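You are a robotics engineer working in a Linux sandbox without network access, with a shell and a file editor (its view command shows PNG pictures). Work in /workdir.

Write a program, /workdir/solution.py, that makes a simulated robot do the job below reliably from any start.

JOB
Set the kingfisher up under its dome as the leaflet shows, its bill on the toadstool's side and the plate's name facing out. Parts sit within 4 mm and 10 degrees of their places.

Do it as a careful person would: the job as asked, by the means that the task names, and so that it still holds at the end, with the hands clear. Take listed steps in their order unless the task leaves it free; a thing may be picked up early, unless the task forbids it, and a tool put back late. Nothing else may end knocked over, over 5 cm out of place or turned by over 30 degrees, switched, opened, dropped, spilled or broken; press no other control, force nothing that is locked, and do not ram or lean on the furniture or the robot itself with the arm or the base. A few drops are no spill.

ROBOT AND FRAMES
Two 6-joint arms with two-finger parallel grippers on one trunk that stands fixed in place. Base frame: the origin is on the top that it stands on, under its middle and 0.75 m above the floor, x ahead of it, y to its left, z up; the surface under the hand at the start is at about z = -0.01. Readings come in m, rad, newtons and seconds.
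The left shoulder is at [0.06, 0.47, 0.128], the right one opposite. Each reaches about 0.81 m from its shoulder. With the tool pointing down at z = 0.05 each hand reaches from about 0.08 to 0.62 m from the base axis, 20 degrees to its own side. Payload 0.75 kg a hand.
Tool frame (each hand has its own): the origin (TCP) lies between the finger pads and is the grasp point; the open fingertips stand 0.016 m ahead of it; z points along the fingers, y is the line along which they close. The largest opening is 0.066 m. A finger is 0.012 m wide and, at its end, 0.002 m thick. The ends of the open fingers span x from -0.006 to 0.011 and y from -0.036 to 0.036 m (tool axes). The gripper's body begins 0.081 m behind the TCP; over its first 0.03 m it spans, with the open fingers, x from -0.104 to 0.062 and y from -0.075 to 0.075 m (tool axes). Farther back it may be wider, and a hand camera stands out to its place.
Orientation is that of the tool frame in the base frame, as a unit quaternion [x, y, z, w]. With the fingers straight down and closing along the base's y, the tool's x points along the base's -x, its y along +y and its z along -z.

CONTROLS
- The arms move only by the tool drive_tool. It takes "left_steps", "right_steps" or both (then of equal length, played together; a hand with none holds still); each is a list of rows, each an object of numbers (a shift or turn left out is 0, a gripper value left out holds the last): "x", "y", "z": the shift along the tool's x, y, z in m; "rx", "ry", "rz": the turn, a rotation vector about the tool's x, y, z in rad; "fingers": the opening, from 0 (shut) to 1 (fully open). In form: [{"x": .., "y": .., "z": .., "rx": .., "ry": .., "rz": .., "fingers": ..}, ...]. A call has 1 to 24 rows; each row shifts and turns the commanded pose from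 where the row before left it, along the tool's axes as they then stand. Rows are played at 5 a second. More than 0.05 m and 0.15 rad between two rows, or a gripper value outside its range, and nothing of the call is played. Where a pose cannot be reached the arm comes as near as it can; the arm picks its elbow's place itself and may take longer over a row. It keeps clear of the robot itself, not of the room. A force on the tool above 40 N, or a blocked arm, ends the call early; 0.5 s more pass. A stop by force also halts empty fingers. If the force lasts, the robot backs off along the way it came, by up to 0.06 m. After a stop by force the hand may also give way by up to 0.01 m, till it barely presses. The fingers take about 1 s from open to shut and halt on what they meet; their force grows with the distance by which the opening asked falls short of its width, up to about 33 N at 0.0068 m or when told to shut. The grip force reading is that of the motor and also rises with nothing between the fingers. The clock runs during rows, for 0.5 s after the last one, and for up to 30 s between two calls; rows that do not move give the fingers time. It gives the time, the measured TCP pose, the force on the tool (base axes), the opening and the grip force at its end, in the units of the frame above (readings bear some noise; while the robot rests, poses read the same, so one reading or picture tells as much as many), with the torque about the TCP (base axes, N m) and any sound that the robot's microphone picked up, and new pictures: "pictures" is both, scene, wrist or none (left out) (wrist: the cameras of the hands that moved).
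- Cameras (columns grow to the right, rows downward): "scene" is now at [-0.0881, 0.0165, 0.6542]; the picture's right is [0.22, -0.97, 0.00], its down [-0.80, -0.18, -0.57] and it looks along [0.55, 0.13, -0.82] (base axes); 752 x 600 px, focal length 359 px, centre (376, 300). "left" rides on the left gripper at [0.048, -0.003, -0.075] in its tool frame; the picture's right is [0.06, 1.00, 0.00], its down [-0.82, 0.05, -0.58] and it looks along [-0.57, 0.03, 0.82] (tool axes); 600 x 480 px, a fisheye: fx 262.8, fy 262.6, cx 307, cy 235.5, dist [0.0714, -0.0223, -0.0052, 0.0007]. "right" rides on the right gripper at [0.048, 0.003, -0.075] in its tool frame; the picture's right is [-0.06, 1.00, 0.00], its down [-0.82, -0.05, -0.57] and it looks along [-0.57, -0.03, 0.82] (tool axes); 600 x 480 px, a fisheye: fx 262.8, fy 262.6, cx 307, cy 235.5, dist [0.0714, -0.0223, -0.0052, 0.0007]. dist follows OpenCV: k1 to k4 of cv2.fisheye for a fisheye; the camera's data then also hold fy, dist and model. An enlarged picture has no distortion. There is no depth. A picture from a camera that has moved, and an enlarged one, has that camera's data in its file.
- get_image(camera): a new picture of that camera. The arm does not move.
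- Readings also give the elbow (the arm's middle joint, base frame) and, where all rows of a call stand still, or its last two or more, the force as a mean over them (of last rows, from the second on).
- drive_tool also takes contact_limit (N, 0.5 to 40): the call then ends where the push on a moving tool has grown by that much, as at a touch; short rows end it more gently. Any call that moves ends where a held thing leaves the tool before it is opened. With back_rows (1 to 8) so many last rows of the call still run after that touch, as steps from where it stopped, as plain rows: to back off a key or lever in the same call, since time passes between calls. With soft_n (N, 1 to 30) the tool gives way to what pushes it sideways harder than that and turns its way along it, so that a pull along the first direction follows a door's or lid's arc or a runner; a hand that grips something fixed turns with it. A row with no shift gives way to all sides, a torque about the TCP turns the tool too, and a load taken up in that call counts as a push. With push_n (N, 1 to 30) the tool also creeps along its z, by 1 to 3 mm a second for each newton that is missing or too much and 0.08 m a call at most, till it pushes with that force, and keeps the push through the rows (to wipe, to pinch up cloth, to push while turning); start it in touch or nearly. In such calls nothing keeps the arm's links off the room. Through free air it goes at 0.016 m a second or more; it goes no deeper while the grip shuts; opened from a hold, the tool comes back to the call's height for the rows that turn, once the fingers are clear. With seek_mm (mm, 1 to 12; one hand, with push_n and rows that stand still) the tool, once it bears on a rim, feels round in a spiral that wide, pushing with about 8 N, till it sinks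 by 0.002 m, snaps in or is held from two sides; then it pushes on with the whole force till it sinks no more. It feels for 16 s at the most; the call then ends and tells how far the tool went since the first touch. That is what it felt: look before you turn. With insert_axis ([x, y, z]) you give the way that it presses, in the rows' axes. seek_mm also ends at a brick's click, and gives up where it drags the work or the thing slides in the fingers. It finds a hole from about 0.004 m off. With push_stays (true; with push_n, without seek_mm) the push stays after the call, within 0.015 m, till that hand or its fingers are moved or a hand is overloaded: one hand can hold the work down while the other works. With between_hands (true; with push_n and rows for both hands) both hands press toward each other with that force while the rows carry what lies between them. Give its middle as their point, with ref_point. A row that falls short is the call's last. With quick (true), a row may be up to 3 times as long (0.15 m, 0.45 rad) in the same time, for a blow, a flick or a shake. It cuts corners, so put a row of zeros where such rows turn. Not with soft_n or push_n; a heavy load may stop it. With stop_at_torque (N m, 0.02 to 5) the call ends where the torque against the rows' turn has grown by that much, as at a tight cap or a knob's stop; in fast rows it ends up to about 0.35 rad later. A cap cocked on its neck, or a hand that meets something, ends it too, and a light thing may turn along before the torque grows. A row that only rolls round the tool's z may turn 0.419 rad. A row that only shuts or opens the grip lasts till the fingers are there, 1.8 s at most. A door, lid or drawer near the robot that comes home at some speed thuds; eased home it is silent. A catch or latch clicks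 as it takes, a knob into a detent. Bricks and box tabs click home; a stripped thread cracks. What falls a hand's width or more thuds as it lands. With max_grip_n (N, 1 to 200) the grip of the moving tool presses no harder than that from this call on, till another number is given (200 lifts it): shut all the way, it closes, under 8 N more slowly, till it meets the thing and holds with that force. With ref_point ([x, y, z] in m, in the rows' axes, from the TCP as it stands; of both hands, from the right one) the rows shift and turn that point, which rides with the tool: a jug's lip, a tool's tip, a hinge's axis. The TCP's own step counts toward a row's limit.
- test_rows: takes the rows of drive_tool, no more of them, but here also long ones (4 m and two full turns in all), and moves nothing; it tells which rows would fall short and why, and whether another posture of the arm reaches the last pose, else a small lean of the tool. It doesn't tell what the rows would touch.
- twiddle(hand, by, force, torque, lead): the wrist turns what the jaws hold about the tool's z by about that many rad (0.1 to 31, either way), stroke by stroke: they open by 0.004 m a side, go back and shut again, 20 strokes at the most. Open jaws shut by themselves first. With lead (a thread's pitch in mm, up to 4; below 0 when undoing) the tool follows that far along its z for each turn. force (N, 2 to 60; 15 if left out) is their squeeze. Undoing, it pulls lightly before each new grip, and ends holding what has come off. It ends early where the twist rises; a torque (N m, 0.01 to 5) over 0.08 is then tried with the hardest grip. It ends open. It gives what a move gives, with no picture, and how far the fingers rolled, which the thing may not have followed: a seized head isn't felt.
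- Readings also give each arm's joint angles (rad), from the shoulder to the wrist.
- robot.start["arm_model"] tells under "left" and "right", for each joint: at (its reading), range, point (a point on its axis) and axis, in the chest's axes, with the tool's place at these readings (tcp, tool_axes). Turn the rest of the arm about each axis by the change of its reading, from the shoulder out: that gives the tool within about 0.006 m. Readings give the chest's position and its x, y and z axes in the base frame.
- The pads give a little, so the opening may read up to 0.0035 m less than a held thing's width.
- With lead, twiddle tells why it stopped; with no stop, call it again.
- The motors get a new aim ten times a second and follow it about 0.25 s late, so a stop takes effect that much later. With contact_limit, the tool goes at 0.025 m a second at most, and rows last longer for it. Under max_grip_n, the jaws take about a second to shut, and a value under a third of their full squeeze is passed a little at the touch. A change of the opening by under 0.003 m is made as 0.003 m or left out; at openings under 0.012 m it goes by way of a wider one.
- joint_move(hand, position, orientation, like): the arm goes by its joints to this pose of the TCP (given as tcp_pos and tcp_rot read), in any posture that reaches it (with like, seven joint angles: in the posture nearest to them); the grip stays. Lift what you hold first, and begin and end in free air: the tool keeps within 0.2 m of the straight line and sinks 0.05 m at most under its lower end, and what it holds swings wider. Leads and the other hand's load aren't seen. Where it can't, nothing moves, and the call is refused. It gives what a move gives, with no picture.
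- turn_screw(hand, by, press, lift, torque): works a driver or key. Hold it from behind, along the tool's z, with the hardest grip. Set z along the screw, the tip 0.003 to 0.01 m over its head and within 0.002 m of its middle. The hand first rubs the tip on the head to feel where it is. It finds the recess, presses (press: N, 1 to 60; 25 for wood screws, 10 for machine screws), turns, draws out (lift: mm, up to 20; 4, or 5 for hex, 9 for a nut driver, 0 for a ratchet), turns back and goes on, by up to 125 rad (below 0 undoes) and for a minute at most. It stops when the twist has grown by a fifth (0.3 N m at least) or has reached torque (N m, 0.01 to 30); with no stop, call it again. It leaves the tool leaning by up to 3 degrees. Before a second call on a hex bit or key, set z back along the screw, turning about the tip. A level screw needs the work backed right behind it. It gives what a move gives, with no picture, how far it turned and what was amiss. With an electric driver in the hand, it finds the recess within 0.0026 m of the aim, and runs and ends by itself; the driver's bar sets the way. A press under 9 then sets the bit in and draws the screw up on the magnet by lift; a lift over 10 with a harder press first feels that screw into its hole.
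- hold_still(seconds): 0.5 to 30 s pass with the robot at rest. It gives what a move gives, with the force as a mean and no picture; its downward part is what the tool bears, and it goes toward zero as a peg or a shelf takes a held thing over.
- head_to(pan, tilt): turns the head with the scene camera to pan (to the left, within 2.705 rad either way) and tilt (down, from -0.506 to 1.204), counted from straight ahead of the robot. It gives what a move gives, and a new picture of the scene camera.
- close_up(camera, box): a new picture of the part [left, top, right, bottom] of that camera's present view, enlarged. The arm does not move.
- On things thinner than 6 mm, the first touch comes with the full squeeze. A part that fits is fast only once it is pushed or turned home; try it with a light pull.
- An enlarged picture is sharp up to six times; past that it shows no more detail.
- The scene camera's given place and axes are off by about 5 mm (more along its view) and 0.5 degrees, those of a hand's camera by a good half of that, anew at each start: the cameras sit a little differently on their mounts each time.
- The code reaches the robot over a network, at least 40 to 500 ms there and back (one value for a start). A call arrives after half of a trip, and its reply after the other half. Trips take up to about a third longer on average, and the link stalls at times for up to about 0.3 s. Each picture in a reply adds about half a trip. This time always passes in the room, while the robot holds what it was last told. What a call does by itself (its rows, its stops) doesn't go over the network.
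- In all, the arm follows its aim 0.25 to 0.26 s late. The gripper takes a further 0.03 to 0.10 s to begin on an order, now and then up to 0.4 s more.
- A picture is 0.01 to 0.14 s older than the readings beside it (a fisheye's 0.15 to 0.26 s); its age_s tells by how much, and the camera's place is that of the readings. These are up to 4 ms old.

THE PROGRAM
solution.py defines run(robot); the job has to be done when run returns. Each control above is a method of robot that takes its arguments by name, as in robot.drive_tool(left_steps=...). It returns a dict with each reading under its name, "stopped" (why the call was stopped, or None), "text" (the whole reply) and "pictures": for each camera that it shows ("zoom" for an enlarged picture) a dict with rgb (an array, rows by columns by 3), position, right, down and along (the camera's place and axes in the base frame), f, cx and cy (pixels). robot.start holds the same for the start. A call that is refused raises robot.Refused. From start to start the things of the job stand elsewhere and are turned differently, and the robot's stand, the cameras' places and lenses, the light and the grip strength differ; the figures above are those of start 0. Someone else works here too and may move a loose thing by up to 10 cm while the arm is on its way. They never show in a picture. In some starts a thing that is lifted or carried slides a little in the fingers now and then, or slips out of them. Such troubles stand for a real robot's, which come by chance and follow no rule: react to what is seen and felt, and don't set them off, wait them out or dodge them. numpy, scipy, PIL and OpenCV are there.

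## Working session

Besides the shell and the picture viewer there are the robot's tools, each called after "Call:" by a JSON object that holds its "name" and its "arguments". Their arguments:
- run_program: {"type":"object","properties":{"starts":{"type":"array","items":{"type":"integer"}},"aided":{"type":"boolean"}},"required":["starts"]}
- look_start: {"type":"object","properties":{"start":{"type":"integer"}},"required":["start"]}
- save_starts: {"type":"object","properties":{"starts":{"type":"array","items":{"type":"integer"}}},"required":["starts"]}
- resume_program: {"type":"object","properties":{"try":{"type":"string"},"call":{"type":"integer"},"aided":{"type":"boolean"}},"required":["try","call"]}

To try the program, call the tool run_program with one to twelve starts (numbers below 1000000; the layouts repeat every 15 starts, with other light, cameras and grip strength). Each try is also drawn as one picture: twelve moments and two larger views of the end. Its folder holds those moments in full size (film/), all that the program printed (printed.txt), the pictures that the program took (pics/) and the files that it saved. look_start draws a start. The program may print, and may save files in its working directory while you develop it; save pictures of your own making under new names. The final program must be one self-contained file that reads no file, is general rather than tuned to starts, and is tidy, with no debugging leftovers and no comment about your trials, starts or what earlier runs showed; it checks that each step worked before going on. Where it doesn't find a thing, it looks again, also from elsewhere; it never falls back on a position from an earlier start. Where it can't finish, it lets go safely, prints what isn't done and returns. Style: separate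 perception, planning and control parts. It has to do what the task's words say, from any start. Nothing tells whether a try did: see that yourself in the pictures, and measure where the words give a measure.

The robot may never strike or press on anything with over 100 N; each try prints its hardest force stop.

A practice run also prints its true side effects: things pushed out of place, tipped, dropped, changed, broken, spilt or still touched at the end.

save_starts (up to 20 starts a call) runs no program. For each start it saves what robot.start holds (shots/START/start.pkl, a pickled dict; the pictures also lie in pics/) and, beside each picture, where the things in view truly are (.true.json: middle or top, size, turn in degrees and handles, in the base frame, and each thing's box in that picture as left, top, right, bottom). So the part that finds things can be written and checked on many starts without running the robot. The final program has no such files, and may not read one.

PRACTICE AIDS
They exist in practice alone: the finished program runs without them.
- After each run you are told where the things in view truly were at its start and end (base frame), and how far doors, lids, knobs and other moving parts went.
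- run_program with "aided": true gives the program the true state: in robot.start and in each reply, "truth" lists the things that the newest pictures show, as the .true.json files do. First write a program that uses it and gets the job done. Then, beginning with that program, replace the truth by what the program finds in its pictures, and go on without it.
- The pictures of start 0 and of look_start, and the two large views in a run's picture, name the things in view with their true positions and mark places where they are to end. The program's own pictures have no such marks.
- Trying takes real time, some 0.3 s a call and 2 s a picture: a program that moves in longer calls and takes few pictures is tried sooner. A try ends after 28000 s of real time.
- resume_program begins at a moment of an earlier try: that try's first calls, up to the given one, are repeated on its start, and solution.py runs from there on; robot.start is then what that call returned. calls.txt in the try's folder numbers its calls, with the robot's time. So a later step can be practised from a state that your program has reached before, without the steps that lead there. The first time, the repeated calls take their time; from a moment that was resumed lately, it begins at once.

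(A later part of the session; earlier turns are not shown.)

Call:
{"name": "run_program", "arguments": {"starts": [76,89,90,91,92,93,94,95,96,97,98,99]}}

```text
start 76: the program ran to its end; ended at 482 s after 295 calls; force stops 0; side effects: none; picture: runs/037_start76/film.png
truly, at the start (base frame, m): stump middle [0.248, 0.455, 0.025], turned -90.0 degrees; bulrush middle [0.367, 0.389, 0.059], turned -94.0 degrees; bulrush middle [0.363, 0.329, 0.059], turned -94.0 degrees; toadstool middle [0.36, 0.269, 0.026], turned -94.0 degrees; wired kingfisher middle [0.248, 0.395, 0.044], turned -90.0 degrees; kingfisher plate middle [0.248, 0.305, 0.021], turned -90.0 degrees; knobbed dome middle [0.272, -0.092, 0.087], turned -129.0 degrees; mossy plinth middle [0.333, 0.118, 0.007], turned -92.0 degrees; groundwork block middle [0.363, 0.329, 0.004], turned -94.0 degrees; bird block middle [0.248, 0.38, 0.004], turned -90.0 degrees; kingfisher leaflet middle [0.617, 0.22, 0.125], turned -111.0 degrees
truly, at the end (base frame, m): stump middle [0.333, 0.112, 0.031], turned -93.0 degrees; bulrush middle [0.368, 0.09, 0.065], turned -123.0 degrees; bulrush middle [0.37, 0.138, 0.065], turned -123.0 degrees; toadstool middle [0.296, 0.139, 0.032], turned -107.0 degrees; wired kingfisher middle [0.334, 0.128, 0.082], turned -93.0 degrees; kingfisher plate middle [0.255, 0.121, 0.02], turned -92.0 degrees; knobbed dome middle [0.333, 0.117, 0.11], turned -116.0 degrees; bird block middle [0.248, 0.379, 0.004], turned -90.0 degrees; groundwork block middle [0.363, 0.329, 0.004], turned -93.0 degrees
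The kingfisher stands under its dome.

start 89: the program ran to its end; ended at 522 s after 310 calls; force stops 0; side effects: none; picture: runs/037_start89/film.png
truly, at the start (base frame, m): stump middle [0.219, 0.452, 0.026], turned -76.0 degrees; bulrush middle [0.464, 0.429, 0.061], turned -127.0 degrees; bulrush middle [0.428, 0.381, 0.061], turned -127.0 degrees; toadstool middle [0.393, 0.333, 0.027], turned -127.0 degrees; wired kingfisher middle [0.233, 0.395, 0.046], turned -76.0 degrees; kingfisher plate middle [0.255, 0.307, 0.022], turned -76.0 degrees; knobbed dome middle [0.28, -0.055, 0.088], turned -86.0 degrees; bird block middle [0.237, 0.379, 0.006], turned -76.0 degrees; groundwork block middle [0.428, 0.381, 0.006], turned -127.0 degrees; mossy plinth middle [0.333, 0.145, 0.009], turned -91.0 degrees; kingfisher leaflet middle [0.633, 0.239, 0.127], turned -88.0 degrees
truly, at the end (base frame, m): stump middle [0.333, 0.139, 0.032], turned -91.0 degrees; bulrush middle [0.369, 0.118, 0.067], turned -167.0 degrees; bulrush middle [0.37, 0.167, 0.067], turned -165.0 degrees; toadstool middle [0.296, 0.166, 0.033], turned -137.0 degrees; wired kingfisher middle [0.333, 0.155, 0.084], turned -91.0 degrees; kingfisher plate middle [0.255, 0.147, 0.021], turned -91.0 degrees; knobbed dome middle [0.335, 0.145, 0.111], turned -65.0 degrees; bird block middle [0.236, 0.38, 0.006], turned -76.0 degrees; groundwork block middle [0.429, 0.382, 0.006], turned -127.0 degrees
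The kingfisher stands under its dome.

start 90: the program ran to its end; ended at 8 s after 7 calls; force stops 0; side effects: none; picture: runs/037_start90/film.png
truly, at the start (base frame, m): stump middle [0.17, 0.345, 0.024], turned -101.0 degrees; bulrush middle [0.326, 0.369, 0.058], turned -109.0 degrees; bulrush middle [0.306, 0.312, 0.058], turned -109.0 degrees; toadstool middle [0.287, 0.255, 0.025], turned -109.0 degrees; wired kingfisher middle [0.159, 0.287, 0.043], turned -101.0 degrees; kingfisher plate middle [0.142, 0.197, 0.02], turned -101.0 degrees; knobbed dome middle [0.246, -0.123, 0.086], turned -120.0 degrees; mossy plinth middle [0.335, 0.099, 0.006], turned -94.0 degrees; groundwork block middle [0.306, 0.312, 0.003], turned -109.0 degrees; bird block middle [0.156, 0.271, 0.003], turned -101.0 degrees; kingfisher leaflet middle [0.595, 0.097, 0.124], turned -84.0 degrees
truly, at the end (base frame, m): stump middle [0.17, 0.345, 0.024], turned -101.0 degrees; bulrush middle [0.326, 0.369, 0.058], turned -109.0 degrees; bulrush middle [0.306, 0.312, 0.058], turned -109.0 degrees; toadstool middle [0.287, 0.255, 0.025], turned -109.0 degrees; wired kingfisher middle [0.159, 0.287, 0.043], turned -101.0 degrees; kingfisher plate middle [0.142, 0.197, 0.02], turned -101.0 degrees; knobbed dome middle [0.246, -0.123, 0.086], turned -120.0 degrees; mossy plinth middle [0.335, 0.099, 0.006], turned -94.0 degrees; groundwork block middle [0.306, 0.312, 0.003], turned -109.0 degrees; bird block middle [0.156, 0.271, 0.003], turned -101.0 degrees; kingfisher leaflet middle [0.595, 0.097, 0.124], turned -84.0 degrees
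Stopped: the arm was stopped: out of reach
The hand could not be drawn clear: the arm was stopped: out of reach
Not mounted: stump, bulrush, bulrush, toadstool, bird, plate, dome

start 91: the program ran to its end; ended at 484 s after 322 calls; force stops 0; side effects: none; picture: runs/037_start91/film.png
truly, at the start (base frame, m): stump middle [0.248, 0.455, 0.023], turned -90.0 degrees; bulrush middle [0.367, 0.389, 0.058], turned -94.0 degrees; bulrush middle [0.363, 0.329, 0.058], turned -94.0 degrees; toadstool middle [0.36, 0.269, 0.024], turned -94.0 degrees; wired kingfisher middle [0.248, 0.395, 0.042], turned -90.0 degrees; kingfisher plate middle [0.248, 0.305, 0.019], turned -90.0 degrees; knobbed dome middle [0.272, -0.092, 0.085], turned -129.0 degrees; groundwork block middle [0.363, 0.329, 0.003], turned -94.0 degrees; bird block middle [0.248, 0.38, 0.003], turned -90.0 degrees; mossy plinth middle [0.333, 0.118, 0.006], turned -92.0 degrees; kingfisher leaflet middle [0.617, 0.22, 0.123], turned -111.0 degrees
truly, at the end (base frame, m): stump middle [0.333, 0.112, 0.029], turned -92.0 degrees; bulrush middle [0.368, 0.09, 0.064], turned -123.0 degrees; bulrush middle [0.37, 0.138, 0.064], turned -123.0 degrees; toadstool middle [0.296, 0.14, 0.03], turned -123.0 degrees; wired kingfisher middle [0.334, 0.128, 0.08], turned -92.0 degrees; kingfisher plate middle [0.255, 0.121, 0.018], turned -92.0 degrees; knobbed dome middle [0.334, 0.117, 0.108], turned -114.0 degrees; bird block middle [0.247, 0.38, 0.003], turned -90.0 degrees; groundwork block middle [0.362, 0.33, 0.003], turned -94.0 degrees
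The kingfisher stands under its dome.

start 92: the program ran to its end; ended at 536 s after 319 calls; force stops 0; side effects: none; picture: runs/037_start92/film.png
truly, at the start (base frame, m): stump middle [0.216, 0.459, 0.027], turned -110.0 degrees; bulrush middle [0.382, 0.413, 0.062], turned -91.0 degrees; bulrush middle [0.381, 0.353, 0.062], turned -91.0 degrees; toadstool middle [0.38, 0.293, 0.028], turned -91.0 degrees; wired kingfisher middle [0.196, 0.404, 0.047], turned -110.0 degrees; kingfisher plate middle [0.164, 0.319, 0.023], turned -110.0 degrees; knobbed dome middle [0.259, -0.097, 0.089], turned -64.0 degrees; groundwork block middle [0.381, 0.353, 0.007], turned -91.0 degrees; bird block middle [0.19, 0.389, 0.007], turned -110.0 degrees; kingfisher leaflet middle [0.539, 0.218, 0.128], turned -89.0 degrees; mossy plinth middle [0.302, 0.146, 0.01], turned -90.0 degrees
truly, at the end (base frame, m): stump middle [0.303, 0.14, 0.033], turned -90.0 degrees; bulrush middle [0.338, 0.12, 0.068], turned -135.0 degrees; bulrush middle [0.338, 0.168, 0.068], turned -122.0 degrees; toadstool middle [0.264, 0.166, 0.034], turned -121.0 degrees; wired kingfisher middle [0.303, 0.155, 0.085], turned -90.0 degrees; kingfisher plate middle [0.224, 0.147, 0.022], turned -89.0 degrees; knobbed dome middle [0.303, 0.145, 0.112], turned -67.0 degrees; bird block middle [0.215, 0.375, 0.007], turned -109.0 degrees; groundwork block middle [0.382, 0.353, 0.007], turned -90.0 degrees
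The kingfisher stands under its dome.

start 93: the program ran to its end; ended at 510 s after 319 calls; force stops 0; side effects: none; picture: runs/037_start93/film.png
truly, at the start (base frame, m): stump middle [0.24, 0.448, 0.027], turned -94.0 degrees; bulrush middle [0.377, 0.404, 0.062], turned -94.0 degrees; bulrush middle [0.373, 0.344, 0.062], turned -94.0 degrees; toadstool middle [0.369, 0.285, 0.028], turned -94.0 degrees; wired kingfisher middle [0.236, 0.389, 0.046], turned -94.0 degrees; kingfisher plate middle [0.229, 0.298, 0.023], turned -94.0 degrees; knobbed dome middle [0.268, -0.046, 0.089], turned -85.0 degrees; groundwork block middle [0.373, 0.344, 0.007], turned -94.0 degrees; bird block middle [0.234, 0.373, 0.007], turned -94.0 degrees; mossy plinth middle [0.335, 0.143, 0.01], turned -92.0 degrees
truly, at the end (base frame, m): stump middle [0.335, 0.136, 0.033], turned -92.0 degrees; bulrush middle [0.37, 0.115, 0.068], turned -121.0 degrees; bulrush middle [0.372, 0.164, 0.068], turned -104.0 degrees; toadstool middle [0.298, 0.164, 0.034], turned -106.0 degrees; wired kingfisher middle [0.336, 0.152, 0.084], turned -92.0 degrees; kingfisher plate middle [0.257, 0.146, 0.022], turned -91.0 degrees; knobbed dome middle [0.336, 0.142, 0.112], turned -70.0 degrees; bird block middle [0.233, 0.374, 0.007], turned -94.0 degrees; groundwork block middle [0.373, 0.344, 0.007], turned -94.0 degrees
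The kingfisher stands under its dome.

start 94: the simulator could not run this start; take another

start 95: the program ran to its end; ended at 517 s after 302 calls; force stops 0; side effects: none; picture: runs/037_start95/film.png
truly, at the start (base frame, m): stump middle [0.28, 0.462, 0.025], turned -100.0 degrees; bulrush middle [0.388, 0.435, 0.06], turned -86.0 degrees; bulrush middle [0.393, 0.375, 0.06], turned -86.0 degrees; toadstool middle [0.397, 0.315, 0.026], turned -86.0 degrees; wired kingfisher middle [0.27, 0.403, 0.045], turned -100.0 degrees; kingfisher plate middle [0.255, 0.314, 0.021], turned -100.0 degrees; knobbed dome middle [0.181, -0.064, 0.087], turned -85.0 degrees; bird block middle [0.268, 0.388, 0.005], turned -100.0 degrees; groundwork block middle [0.393, 0.375, 0.005], turned -86.0 degrees; mossy plinth middle [0.336, 0.118, 0.008], turned -93.0 degrees
truly, at the end (base frame, m): stump middle [0.336, 0.112, 0.031], turned -92.0 degrees; bulrush middle [0.371, 0.091, 0.066], turned -123.0 degrees; bulrush middle [0.374, 0.139, 0.066], turned -110.0 degrees; toadstool middle [0.3, 0.14, 0.032], turned -122.0 degrees; wired kingfisher middle [0.337, 0.128, 0.083], turned -92.0 degrees; kingfisher plate middle [0.258, 0.122, 0.02], turned -92.0 degrees; knobbed dome middle [0.338, 0.118, 0.11], turned -75.0 degrees; bird block middle [0.267, 0.39, 0.005], turned -100.0 degrees; groundwork block middle [0.393, 0.376, 0.005], turned -86.0 degrees
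The kingfisher stands under its dome.

start 96: the program ran to its end; ended at 493 s after 317 calls; force stops 0; side effects: none; picture: runs/037_start96/film.png
truly, at the start (base frame, m): stump middle [0.195, 0.449, 0.026], turned -87.0 degrees; bulrush middle [0.361, 0.374, 0.06], turned -55.0 degrees; bulrush middle [0.396, 0.324, 0.06], turned -55.0 degrees; toadstool middle [0.43, 0.275, 0.027], turned -55.0 degrees; wired kingfisher middle [0.198, 0.39, 0.045], turned -87.0 degrees; kingfisher plate middle [0.202, 0.299, 0.022], turned -87.0 degrees; knobbed dome middle [0.212, -0.064, 0.088], turned -93.0 degrees; groundwork block middle [0.396, 0.324, 0.005], turned -55.0 degrees; bird block middle [0.199, 0.374, 0.005], turned -87.0 degrees; mossy plinth middle [0.318, 0.11, 0.008], turned -92.0 degrees
truly, at the end (base frame, m): stump middle [0.318, 0.103, 0.032], turned -92.0 degrees; bulrush middle [0.354, 0.082, 0.066], turned -92.0 degrees; bulrush middle [0.355, 0.13, 0.066], turned -78.0 degrees; toadstool middle [0.281, 0.131, 0.033], turned -82.0 degrees; wired kingfisher middle [0.318, 0.119, 0.083], turned -92.0 degrees; kingfisher plate middle [0.24, 0.112, 0.021], turned -92.0 degrees; knobbed dome middle [0.318, 0.11, 0.111], turned -81.0 degrees; bird block middle [0.223, 0.368, 0.005], turned -87.0 degrees; groundwork block middle [0.396, 0.325, 0.005], turned -55.0 degrees
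The kingfisher stands under its dome.

start 97: the program ran to its end; ended at 487 s after 343 calls; force stops 0; side effects: none; picture: runs/037_start97/film.png
truly, at the start (base frame, m): stump middle [0.112, 0.331, 0.023], turned -82.0 degrees; bulrush middle [0.234, 0.348, 0.057], turned -48.0 degrees; bulrush middle [0.274, 0.303, 0.057], turned -48.0 degrees; toadstool middle [0.314, 0.259, 0.024], turned -48.0 degrees; wired kingfisher middle [0.121, 0.272, 0.042], turned -82.0 degrees; kingfisher plate middle [0.133, 0.182, 0.019], turned -82.0 degrees; knobbed dome middle [0.242, -0.138, 0.085], turned -106.0 degrees; groundwork block middle [0.274, 0.303, 0.002], turned -48.0 degrees; bird block middle [0.123, 0.256, 0.002], turned -82.0 degrees; kingfisher leaflet middle [0.634, 0.155, 0.123], turned -92.0 degrees; mossy plinth middle [0.318, 0.067, 0.005], turned -87.0 degrees
truly, at the end (base frame, m): stump middle [0.318, 0.061, 0.029], turned -87.0 degrees; bulrush middle [0.356, 0.043, 0.063], turned -68.0 degrees; bulrush middle [0.355, 0.088, 0.063], turned -72.0 degrees; toadstool middle [0.279, 0.085, 0.03], turned -72.0 degrees; wired kingfisher middle [0.318, 0.077, 0.08], turned -87.0 degrees; kingfisher plate middle [0.24, 0.063, 0.018], turned -87.0 degrees; knobbed dome middle [0.319, 0.066, 0.108], turned -100.0 degrees; groundwork block middle [0.274, 0.304, 0.002], turned -48.0 degrees
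The kingfisher stands under its dome.

start 98: the program ran to its end; ended at 538 s after 342 calls; force stops 0; side effects: none; picture: runs/037_start98/film.png
truly, at the start (base frame, m): stump middle [0.17, 0.377, 0.023], turned -134.0 degrees; bulrush middle [0.458, 0.217, 0.058], turned -153.0 degrees; bulrush middle [0.404, 0.19, 0.058], turned -153.0 degrees; toadstool middle [0.351, 0.163, 0.024], turned -153.0 degrees; wired kingfisher middle [0.13, 0.334, 0.043], turned -134.0 degrees; kingfisher plate middle [0.067, 0.269, 0.019], turned -134.0 degrees; knobbed dome middle [0.101, -0.131, 0.085], turned -142.0 degrees; bird block middle [0.119, 0.323, 0.003], turned -134.0 degrees; groundwork block middle [0.404, 0.19, 0.003], turned -153.0 degrees; kingfisher leaflet middle [0.477, -0.065, 0.123], turned -130.0 degrees
truly, at the end (base frame, m): stump middle [0.17, 0.084, 0.029], turned -129.0 degrees; bulrush middle [0.185, 0.046, 0.064], turned 173.0 degrees; bulrush middle [0.215, 0.083, 0.064], turned -173.0 degrees; toadstool middle [0.156, 0.128, 0.03], turned 171.0 degrees; wired kingfisher middle [0.18, 0.096, 0.081], turned -129.0 degrees; kingfisher plate middle [0.113, 0.138, 0.018], turned -129.0 degrees; knobbed dome middle [0.175, 0.089, 0.108], turned -134.0 degrees; kingfisher leaflet middle [0.477, -0.065, 0.123], turned -130.0 degrees; bird block middle [0.132, 0.301, 0.003], turned -133.0 degrees
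The kingfisher stands under its dome.

start 99: the program ran to its end; ended at 402 s after 276 calls; force stops 0; side effects: none; picture: runs/037_start99/film.png
truly, at the start (base frame, m): stump middle [0.22, 0.447, 0.03], turned -97.0 degrees; bulrush middle [0.387, 0.37, 0.065], turned -130.0 degrees; bulrush middle [0.348, 0.324, 0.065], turned -130.0 degrees; toadstool middle [0.309, 0.278, 0.031], turned -130.0 degrees; wired kingfisher middle [0.213, 0.388, 0.05], turned -97.0 degrees; kingfisher plate middle [0.203, 0.298, 0.026], turned -97.0 degrees; knobbed dome middle [0.262, -0.104, 0.092], turned -126.0 degrees; groundwork block middle [0.348, 0.324, 0.01], turned -130.0 degrees; bird block middle [0.212, 0.373, 0.01], turned -97.0 degrees; mossy plinth middle [0.334, 0.132, 0.013], turned -92.0 degrees
truly, at the end (base frame, m): stump middle [0.333, 0.126, 0.036], turned -92.0 degrees; bulrush middle [0.369, 0.104, 0.071], turned -168.0 degrees; bulrush middle [0.371, 0.153, 0.071], turned -152.0 degrees; toadstool middle [0.296, 0.154, 0.037], turned -137.0 degrees; wired kingfisher middle [0.334, 0.142, 0.088], turned -92.0 degrees; kingfisher plate middle [0.256, 0.135, 0.025], turned -92.0 degrees; knobbed dome middle [0.334, 0.131, 0.115], turned -97.0 degrees; bird block middle [0.212, 0.373, 0.01], turned -97.0 degrees; groundwork block middle [0.348, 0.324, 0.01], turned -130.0 degrees
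The kingfisher stands under its dome.
```

```bash
cd /workdir; cat runs/037_start90/calls.txt | cut -c1-300; cat runs/037_start90/printed.txt | cut -c1-300 | head -40; cut -c1-700 runs/037_start90/log.txt | head -60
```

```text
1 0.3 s get_image
2 3.2 s drive_tool
3 4.1 s drive_tool
4 4.9 s drive_tool
5 5.8 s drive_tool
6 6.7 s drive_tool
7 7.6 s drive_tool
Stopped: the arm was stopped: out of reach
The hand could not be drawn clear: the arm was stopped: out of reach
Not mounted: stump, bulrush, bulrush, toadstool, bird, plate, dome
~[1 0s] route 30.00 0.20
[2 3s] REPLY drive_tool {'stopped': 'stopped in row 8 (right hand): the arm was blocked; the commanded pose is now the measured one', 'stops so far': 1, 'stopped in row 8 (right hand)': 'the arm was blocked; the commanded pose is now the measured one'}
[2 3s] NOTE insisting
~[2 3s] route 30.00 0.25
[3 4s] REPLY drive_tool {'right hand out of reach, approached as far as the arm can': 'row 1 (row 1: joint 3, 5 at its end (1 is at the shoulder); short by 0.023 m and 0.035 rad)', 'stops so far': 1}
[3 4s] NOTE insisting
~[3 4s] route 30.00 0.25
[4 5s] REPLY drive_tool {'right hand out of reach, approached as far as the arm can': 'row 1 (row 1: joint 3, 5 at its end (1 is at the shoulder); short by 0.023 m and 0.035 rad)', 'stops so far': 1}
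~[4 5s] route 30.00 0.25
[5 6s] REPLY drive_tool {'right hand out of reach, approached as far as the arm can': 'row 1 (row 1: joint 3, 5 at its end (1 is at the shoulder); short by 0.023 m and 0.035 rad)', 'stops so far': 1}
[5 6s] NOTE insisting
~[5 6s] route 30.00 0.25
[6 7s] REPLY drive_tool {'right hand out of reach, approached as far as the arm can': 'row 1 (row 1: joint 3, 5 at its end (1 is at the shoulder); short by 0.023 m and 0.035 rad)', 'stops so far': 1}
[6 7s] NOTE insisting
~[6 7s] route 30.00 0.25
[7 8s] REPLY drive_tool {'right hand out of reach, approached as far as the arm can': 'row 1 (row 1: joint 3, 5 at its end (1 is at the shoulder); short by 0.023 m and 0.035 rad)', 'stops so far': 1}
```

```bash
cd /workdir; cat src/60_arm.py
```

```text
# ----------------------------------------------------------------------------
# Control: moving a soft arm exactly
# ----------------------------------------------------------------------------

def rows_between(poses):
    """The rows of drive_tool that lead from each pose to the next."""
    return [dict(zip(("x", "y", "z", "rx", "ry", "rz"), difference(inverse(before) @ after, IDENTITY).tolist()))
            for before, after in zip(poses, poses[1:])]


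class Arm:
    """Drives one hand. Each joint's command leads it by what its friction and load take."""

    def __init__(self, robot, hand):
        self.robot, self.hand, self.kinematics = robot, hand, hand.kinematics
        self.command = hand.reading.pose
        self.trim = np.zeros((2, 6))

    def can_pass(self, poses, spare):
        """Whether the robot lets the hand through these true poses, with room to spare toward its pedestal."""
        foot = self.kinematics.shoulder * (1, 1, 0.3)
        postures = [self.hand.posture_for(nudged(pose, spare * unit(foot - backed(pose, 0.08)[:3, 3])))
                    for pose in poses]
        path = [*np.linspace(self.hand.joints, postures[0], 10)[1:], *postures[1:]]
        rows = rows_between([self.command] + [self.kinematics.tool(posture) for posture in path])
        return "short" not in self.robot.test_rows(**{self.hand.name + "_steps": rows})["text"]

    def anchor(self):
        """Give the present command once more as an absolute pose, so that the rows' roundings do not add up."""
        position, turn = self.command[:3, 3].tolist(), Rotation.from_matrix(self.command[:3, :3]).as_quat().tolist()
        with contextlib.suppress(self.robot.Refused):
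            self._note(self.robot.joint_move(hand=self.hand.name, position=position, orientation=turn,
                                             like=self.hand.angles))

    def follow(self, postures, stride):
        """Go through postures, joint by joint."""
        path = [self.hand.joints]
        for posture in postures:
            path += self.kinematics.between(path[-1], posture, stride)
        self.trim -= 0.5 * self.trim.mean(0)
        self._play([posture + self._friction(posture)[0] + self.trim.mean(0) for posture in path[1:]], rests=2)

    def move(self, pose, stride=6 * MM, free=True):
        """Go straight to a true pose of the hand."""
        self._lead_through(self.hand.line_to(pose, stride), free)

    def settle(self, pose, point, within):
        """Move, then correct with the big joints till a point of the tool frame is there, or something blocks it."""
        trim, misses = self.trim, []
        self.move(pose)
        for _ in range(6):
            miss = apply(pose, point) - apply(self.hand.pose, point)
            log("    settle", miss / MM, difference(self.hand.pose, pose)[3:] / DEG, level=2)  # DEV
            if length(miss * (1, 1, 0.5)) < within:
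                break
            if len(misses) > 1 and length(miss) > 1.8 * MM and length(miss - misses[-2]) < 0.6 * MM:
                self.trim = trim
                break
            misses.append(miss)
            slopes = self.kinematics.slopes(self.hand.joints, apply(self.hand.local, point))
            change = np.r_[np.linalg.lstsq(slopes[:, :3], miss, rcond=0.05)[0], 0, 0, 0]
            self._lead_through([self.hand.joints + change], True)

    def open(self, opening):
        self._play([], opening, rests=4)

    def grip(self, force):
        self._play([], 0.0, rests=7, max_grip_n=force)

    def _friction(self, joints):
        """The middle and the half width (rad) of the band in which a command moves no joint."""
        reach = (self.kinematics.upper * np.sin(joints[1])
                 + self.kinematics.fore * np.sin(joints[1] + joints[2]))
        return (np.array([0, 5 - 66 * reach, -10, 0, 0, 0]) / 1000,
                np.array([2.4, 6 + 33 * reach, 7, 2, 3.5, 2]) / 1000)

    def _lead_through(self, postures, free):
        """Command each joint that has to move just past its band; in free air, learn from where it stops."""
        if min(map(self.kinematics.ease, postures)) < -0.03:
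            raise Failure("the place is out of reach")
        at, way, commands = self.hand.joints, np.zeros(6), []
        lead = self.kinematics.joints(self.command) - at - self._friction(at)[0]
        lead += np.clip(self.trim.mean(0) - lead, -0.0015, 0.0015)
        for posture in postures:
            middle, half = self._friction(posture)
            moves = abs(posture - at) > 0.001
            way = np.where(moves, np.sign(posture - at), way)
            lead = np.where(moves, way * half + np.where(way > 0, *self.trim), lead)
            at = np.where(moves, posture, at)
            commands.append(at + middle + lead)
        self._play(commands)
        log("    move", (at - self.hand.joints) * 1000, way, self.trim.ravel() * 1000, level=2)  # DEV
        if free:
            gains = abs(way) * (0.55 + 0.1 * np.outer((1, -1), way))
            self.trim = np.clip(self.trim + gains * (at - self.hand.joints), -0.03, 0.03)

    def _play(self, commands, opening=None, rests=1, **options):
        """Send commanded postures as rows, then let the arm come to rest."""
        path = [self.kinematics.joints(self.command)]
        for posture in commands:
            path += self.kinematics.between(path[-1], self.kinematics.clipped(posture), 0.04)
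        poses = [self.command] + [self.kinematics.tool(posture) for posture in path[1:]]
        poses += poses[-1:] * rests
        rows = rows_between(poses)
        if opening is not None:
            rows[0]["fingers"] = float(min(opening / FULL_OPENING, 1))
        for first in range(0, len(rows), 24):
            reply = self.robot.drive_tool(**{self.hand.name + "_steps": rows[first:first + 24]}, **options)
            self.command = poses[min(first + 24, len(rows))]
            self._note(reply)

    def _note(self, reply):
        self.hand.note(reply)
        self.hand.force = np.array(reply[self.hand.name + "_contact_force"])  # DEV
        if reply["stopped"] or "out of reach" in reply["text"]:
            self.command = self.hand.reading.pose
            raise Failure("the arm was stopped: " + (reply["stopped"] or "out of reach"))
```

```bash
cd /workdir; cat src/70_job.py
```

```text
# ----------------------------------------------------------------------------
# Control: doing the steps
# ----------------------------------------------------------------------------

HEAD_TURNS = ((0.3, 0.1), (-0.3, 0.1), (0, -0.15), (0, 0))


class Fitter:
    """Takes each part from where it stands and sets it in its place."""

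    def __init__(self, robot):
        self.bench = Bench(robot)
        self.planner = Planner(self.bench)
        self.arms = {hand: Arm(robot, hand) for hand in self.bench.hands}
        self.mishaps = (Failure, robot.Refused)
        self.hand, self.grip = self.bench.hands[0], None
        self.slidable = list(self.bench.blocks)

    @property
    def arm(self):
        return self.arms[self.hand]

    @property
    def load(self):
        return next((part for part in [self.bench.dome] + self.bench.parts if part.held), None)

    def begin(self):
        """Park both hands and look round."""
        self.bench.find_walls()
        for hand in reversed(self.bench.hands):
            self.hand = hand
            self._insist(self._rise)
            self._calibrate()
        self._survey()

    def mount(self, step):
        """Do one step; after a mishap, look at everything afresh and go on from there."""
        troubles = []
        while len(troubles) < 10 and not any(troubles.count(trouble) > 4 for trouble in troubles):
            try:
                if troubles:
                    self._regroup(step)
                if not step.is_done():
                    if not step.part.held:
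                        self._pick(step)
                    self._place(step)
                log("RESULT", step.part.name, step.is_done(), d6(inverse(step.host.pose @ step.seat) @ step.part.pose))  # DEV
                if step.is_done():
                    return
                raise Failure(f"the {step.part.name} is not in its place")
            except self.mishaps as mishap:
                log("FAILURE", mishap)  # DEV
                troubles.append(str(mishap))
        raise Failure(troubles[-1])

    def finish(self, undone):
        """Take the hand away; a part that it still holds goes back into its block, or else onto the table."""
        for step in undone:
            part = step.part
            if part.held and part.stock is not None:
                with contextlib.suppress(*self.mishaps):
                    self._place(replace(step, host=part.stock, seat=part.homes[part.stock]))
            if part.held:
                self._insist(self._lay_down, step)
        self._insist(self._stand_back)

    def _stand_back(self):
        """Draw the hand out of the work and take it out of the scene camera's view."""
        rest = self.planner.parking_pose(self.hand)
        if self.load is self.bench.dome:
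            rest = nudged(self.hand.pose, rest[:3, 3] - self.hand.pose[:3, 3], -UP * self.hand.joints[0])
        elif self.load is None and self.hand.pose[2, 3] < 0.24:
            with contextlib.suppress(Failure):
                self.arm.move(backed(self.hand.pose, 30 * MM), free=False)
        self._travel(rest)
        self.arm.anchor()

    def _insist(self, action, *arguments):
        """Do something, and try it again after a mishap."""
        for _ in range(2):
            with contextlib.suppress(*self.mishaps):
                return action(*arguments)
            log("NOTE insisting")  # DEV
        return action(*arguments)

    def _rise(self):
        """Park the hand by a way over whatever may stand on the table."""
        self._travel(raised(self.hand.pose, max(ABOVE_ALL - self.hand.pose[2, 3], 0)))
        self._stand_back()

    def _regroup(self, step):
        if step.part.held:
            self.arm.grip(self.grip.force)
            if not self._holds():
                step.part.drop(self.bench.level + 50 * MM)
        self._stand_back()
        if self.load is None:
            self.hand.local = IDENTITY
        self._survey(step.part)

    def _survey(self, doubted=None):
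        """Survey the table; where that fails, turn the head and look again."""
        for turn in HEAD_TURNS:
            with contextlib.suppress(Failure):
                return self.bench.survey(doubted)
            log("NOTE survey failed")  # DEV
            self.bench.scene.turn(*turn)
        return self.bench.survey(doubted)

    def _calibrate(self):
        """Let the hand's camera find the fingers, before another background if need be."""
        for tilt in (-30, 0, -15):
            if self.hand.calibrate():
                return
            with contextlib.suppress(*self.mishaps):
                self._travel(self.planner.parking_pose(self.hand, tilt))

    def _travel(self, goal, opening=None):
        route = self.planner.route(self.hand, goal, max(self.hand.opening, opening or 0), self.load)
        if route is None:
            raise Failure("there is no clear way")
        self.arm.follow(route, 0.03 if self.load is None else 0.02)
        if opening is not None:
            self.arm.open(opening)

    def _holds(self):
        return self.hand.opening > 0.5 * self.grip.width * MM

    def _check_hold(self, step):
        if not self._holds():
            raise Failure(f"the {step.part.name} has slipped from the fingers")

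    def _choose_grip(self, step, spare, worst=np.inf):
        """The best hand, grip and hold that the robot's care for its own body allows, if there is one."""
        for cost, hand, grip, hold in self.planner.grips(step)[:30]:
            pose = step.part.pose @ hold
            poses = [raised(pose, 0.16), backed(pose, HOVER), backed(pose, HOVER / 2), pose, raised(pose, 0.03),
                     raised(pose, 0.08)]
            if (cost < worst and self.arms[hand].can_pass(poses, spare)
                    and self.planner.route(hand, poses[1], FULL_OPENING, None)):
                log("grip", step.part.name.replace(" ", "_"), hand.name, spare / MM, cost, hand.posture_for(pose) / DEG, "tilt", np.arctan2(-hold[2, 0], -hold[2, 2]) / DEG)  # DEV
                return hand, grip, hold
        return None

    def _make_room(self, part):
        """Slide the block of a part that stands too close to the arm's own foot."""
        step = self.planner.making_room(part, self.hand)
        choice = self._choose_grip(step, 12 * MM)
        if choice is not None:
            self._take(step, *choice)
            self.slidable.remove(step.part)
            self.arm.move(step.seat @ inverse(step.part.pose) @ self.hand.pose, 3 * MM, free=False)
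            step.part.pose = step.seat
            self.arm.open(FULL_OPENING)
            self._stand_back()
            self._survey()

    def _take(self, step, hand, grip, hold):
        """Bring the fingers round a part and shut them; on a fallen one, they are eased down the last bit."""
        part, self.grip = step.part, grip
        opening = grip.opening(grip.play if part.fallen else 20)
        if hand is not self.hand:
            self._stand_back()
            self.hand = hand
        self.planner.tried.append(part.pose @ hold)
        if part.fallen:
            self._approach(part, lambda: raised(levelled(part.pose @ hold), 4 * MM), opening)
            self.arm.move(raised(levelled(part.pose @ hold), -1 * MM), 2 * MM, free=False)
        else:
            self._approach(part, lambda: part.pose @ hold, opening)
        self.arm.grip(grip.force)
        log("shut", hand.opening / MM, hand.force.round())  # DEV
        if abs(hand.opening / MM - grip.width) > max(4, grip.play / 3) or not self._holds():
            self.arm.open(opening)
            raise Failure(f"the fingers missed the {part.name}")

    def _approach(self, part, goal, opening):
        """Lead the hand to a goal that is worked out anew after each look at the part."""
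        hand, host = self.hand, part.rides_on or part
        self._travel(backed(goal(), HOVER), opening)
        self.bench.look(hand, part, host, search=True)
        self.arm.move(backed(goal(), HOVER - 10 * MM), 15 * MM)
        self.arm.move(backed(goal(), 28 * MM))
        self.bench.look(hand, part, host)
        self.arm.settle(backed(goal(), 22 * MM), PAD, 1.5 * MM)
        for _ in range(3):
            self.arm.settle(goal(), PAD, 0.8 * MM)
            self.bench.look(hand, part, host)
            miss = length(apply(hand.pose, PAD) - apply(goal(), PAD))
            if miss < 1.5 * MM:
                break
        if miss > 4 * MM:
            raise Failure(f"the fingers do not get round the {part.name}")

    def _pick(self, step):
        part, host = step.part, step.part.rides_on or step.part
        self.arm.open(step.grips[0].opening(20))
        choice = self._choose_grip(step, 12 * MM, worst=0.5)
        if choice is None and host in self.slidable:
            self._make_room(part)
            self.arm.open(step.grips[0].opening(20))
        choice = choice or self._choose_grip(step, 12 * MM) or self._choose_grip(step, 0)
        if choice is None:
            raise Failure(f"there is no way to take the {part.name}")
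        self._take(step, *choice)
        self._draw_out(step, host)

    def _draw_out(self, step, host):
        """Lift the gripped part till it is seen to be clear of its hole, and step clear of its neighbours."""
        part, hand, clear = step.part, self.hand, step.part.pose[2, 3] + step.peg + 6 * MM
        part.ride_on(hand)
        for _ in range(4):
            self.arm.move(raised(hand.pose, clear - part.pose[2, 3]), 3 * MM, free=False)
            self._check_hold(step)
            if host is not part:
                self.bench.look(hand, part, host)
            if clear - part.pose[2, 3] < 3.5 * MM:
                break
        aside = self.planner.sidestep(hand, part)
        if aside is not None:
            self.arm.move(aside)

    def _lay_down(self, step):
        pose = self.planner.resting_pose(self.hand, step)
        log("NOTE lay down", d6(pose @ step.part.local))  # DEV
        self._travel(raised(pose, HOVER))
        self.bench.take_bearings(self.hand)
        self.arm.settle(raised(pose, 20 * MM), PAD, 2 * MM)
        with contextlib.suppress(*self.mishaps):
            self.arm.move(raised(pose, 2 * MM), 3 * MM, free=False)
        step.part.ride_on(None)
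        self.arm.open(self.grip.opening(20))

    def _place(self, step):
        """Set the held part into a hole; one that goes into none as it is held is laid down for a new grip."""
        choice = self.planner.choose_seat(self.hand, step, self.grip)
        if choice is None:
            self._lay_down(step)
        else:
            self._insert(choice)

    def _insert(self, step):
        part, hand = step.part, self.hand
        if part.shape.reversible and step.seat[0, 0] < 0:
            part.reverse()
            step = replace(step, seat=step.seat @ HALF_TURN)
        part.homes[step.host] = step.seat
        self._travel(self._aim(step, step.peg + 25 * MM, 0))
        self._watch(step, search=True)
        for _ in range(6):
            self._line_up(step)
            if self._lower(step):
                break
            self.arm.move(raised(hand.pose, 8 * MM), 3 * MM, free=False)
            self._watch(step, both=True)
        else:
            raise Failure(f"the {part.name} does not go in")
        part.ride_on(step.host)
        part.strayed = False
        self.arm.open(self.grip.opening(self.grip.play))
        self.arm.move(backed(hand.pose, 45 * MM))
        self.bench.look(hand, part, step.host)

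    def _watch(self, step, search=False, both=False):
        self._check_hold(step)
        self.bench.look(self.hand, step.part, step.host, search, both)

    def _tip_over(self, step):
        """Where the part's tip is, from where it would be with the part at home."""
        tip = UP * step.part.shape.corners[:, 2].min()
        return apply(inverse(step.host.pose @ step.seat) @ step.part.pose, tip) - tip

    def _aim(self, step, height, slack):
        """The hand's pose with the part at a height over its seat; a lean within `slack` is left alone."""
        part, goal = step.part, step.host.pose @ step.seat @ pose_of(UP * height)
        if length(difference(goal, part.pose)[3:]) > slack:
            return goal @ inverse(part.local)
        tip = UP * part.shape.corners[:, 2].min()
        return nudged(self.hand.pose, apply(goal, tip) - apply(part.pose, tip))

    def _line_up(self, step):
        """Come down by stages till the part's tip hovers just over the middle of its hole."""
        for _ in range(9):
            clear = self._tip_over(step)[2] - step.peg
            clear = 2.5 * MM if clear < 16 * MM else max(10 * MM, clear - 60 * MM)
            close = clear < 10 * MM
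            tip = apply(step.part.local, UP * step.part.shape.corners[:, 2].min())
            self.arm.settle(self._aim(step, step.peg + clear, 2 * DEG * close), tip,
                            0.65 * MM if close else 1.5 * MM)
            self._watch(step, both=close)
            miss = self._tip_over(step)
            log("  line", clear / MM, miss / MM)  # DEV
            if close and length(miss[:2]) < 0.9 * MM:
                return

    def _lower(self, step):
        """Ease the part down, toward each side in turn where it sticks on the hole's bevel; tell whether it is in."""
        miss, sides = self._tip_over(step), list(ring(1.8 * MM, 0, 4))
        way = -UP * (miss[2] - step.peg + 4.5 * MM)
        while miss[2] > 1 * MM:
            self.arm.move(nudged(self.hand.pose, (step.host.pose @ step.seat)[:3, :3] @ way), 2 * MM, free=False)
            self._watch(step)
            before, miss = miss[2], self._tip_over(step)
            log("  lower", miss / MM, "side" if way[2] == -2.5 * MM else "", way / MM)  # DEV
            if miss[2] > step.peg - 1 * MM or length(miss[:2]) > 4.5 * MM:
                return False
            if miss[2] < before - 0.8 * MM:
                on_bevel = miss[2] > step.peg - 3.5 * MM
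                way = -np.r_[miss[:2], 3.5 * MM] if on_bevel else -UP * min(miss[2] + 1 * MM, 8 * MM)
            elif miss[2] < 0.5 * step.peg or not sides:
                return miss[2] < 0.5 * step.peg
            else:
                way = sides.pop(np.argmin(np.dot(sides, miss))) - np.r_[miss[:2], 2.5 * MM]
        return True


def run(robot):
    fitter = Fitter(robot)
    undone = leaflet_steps(fitter.bench)
    try:
        fitter.begin()
        while undone:
            fitter.mount(undone[0])
            undone.pop(0)
    except fitter.mishaps as mishap:
        print("Stopped:", mishap)
    try:
        fitter.finish(undone)
    except fitter.mishaps as mishap:
        print("The hand could not be drawn clear:", mishap)
    missing = ", ".join(step.part.name for step in undone)
    print("Not mounted: " + missing if missing else "The kingfisher stands under its dome.")
```

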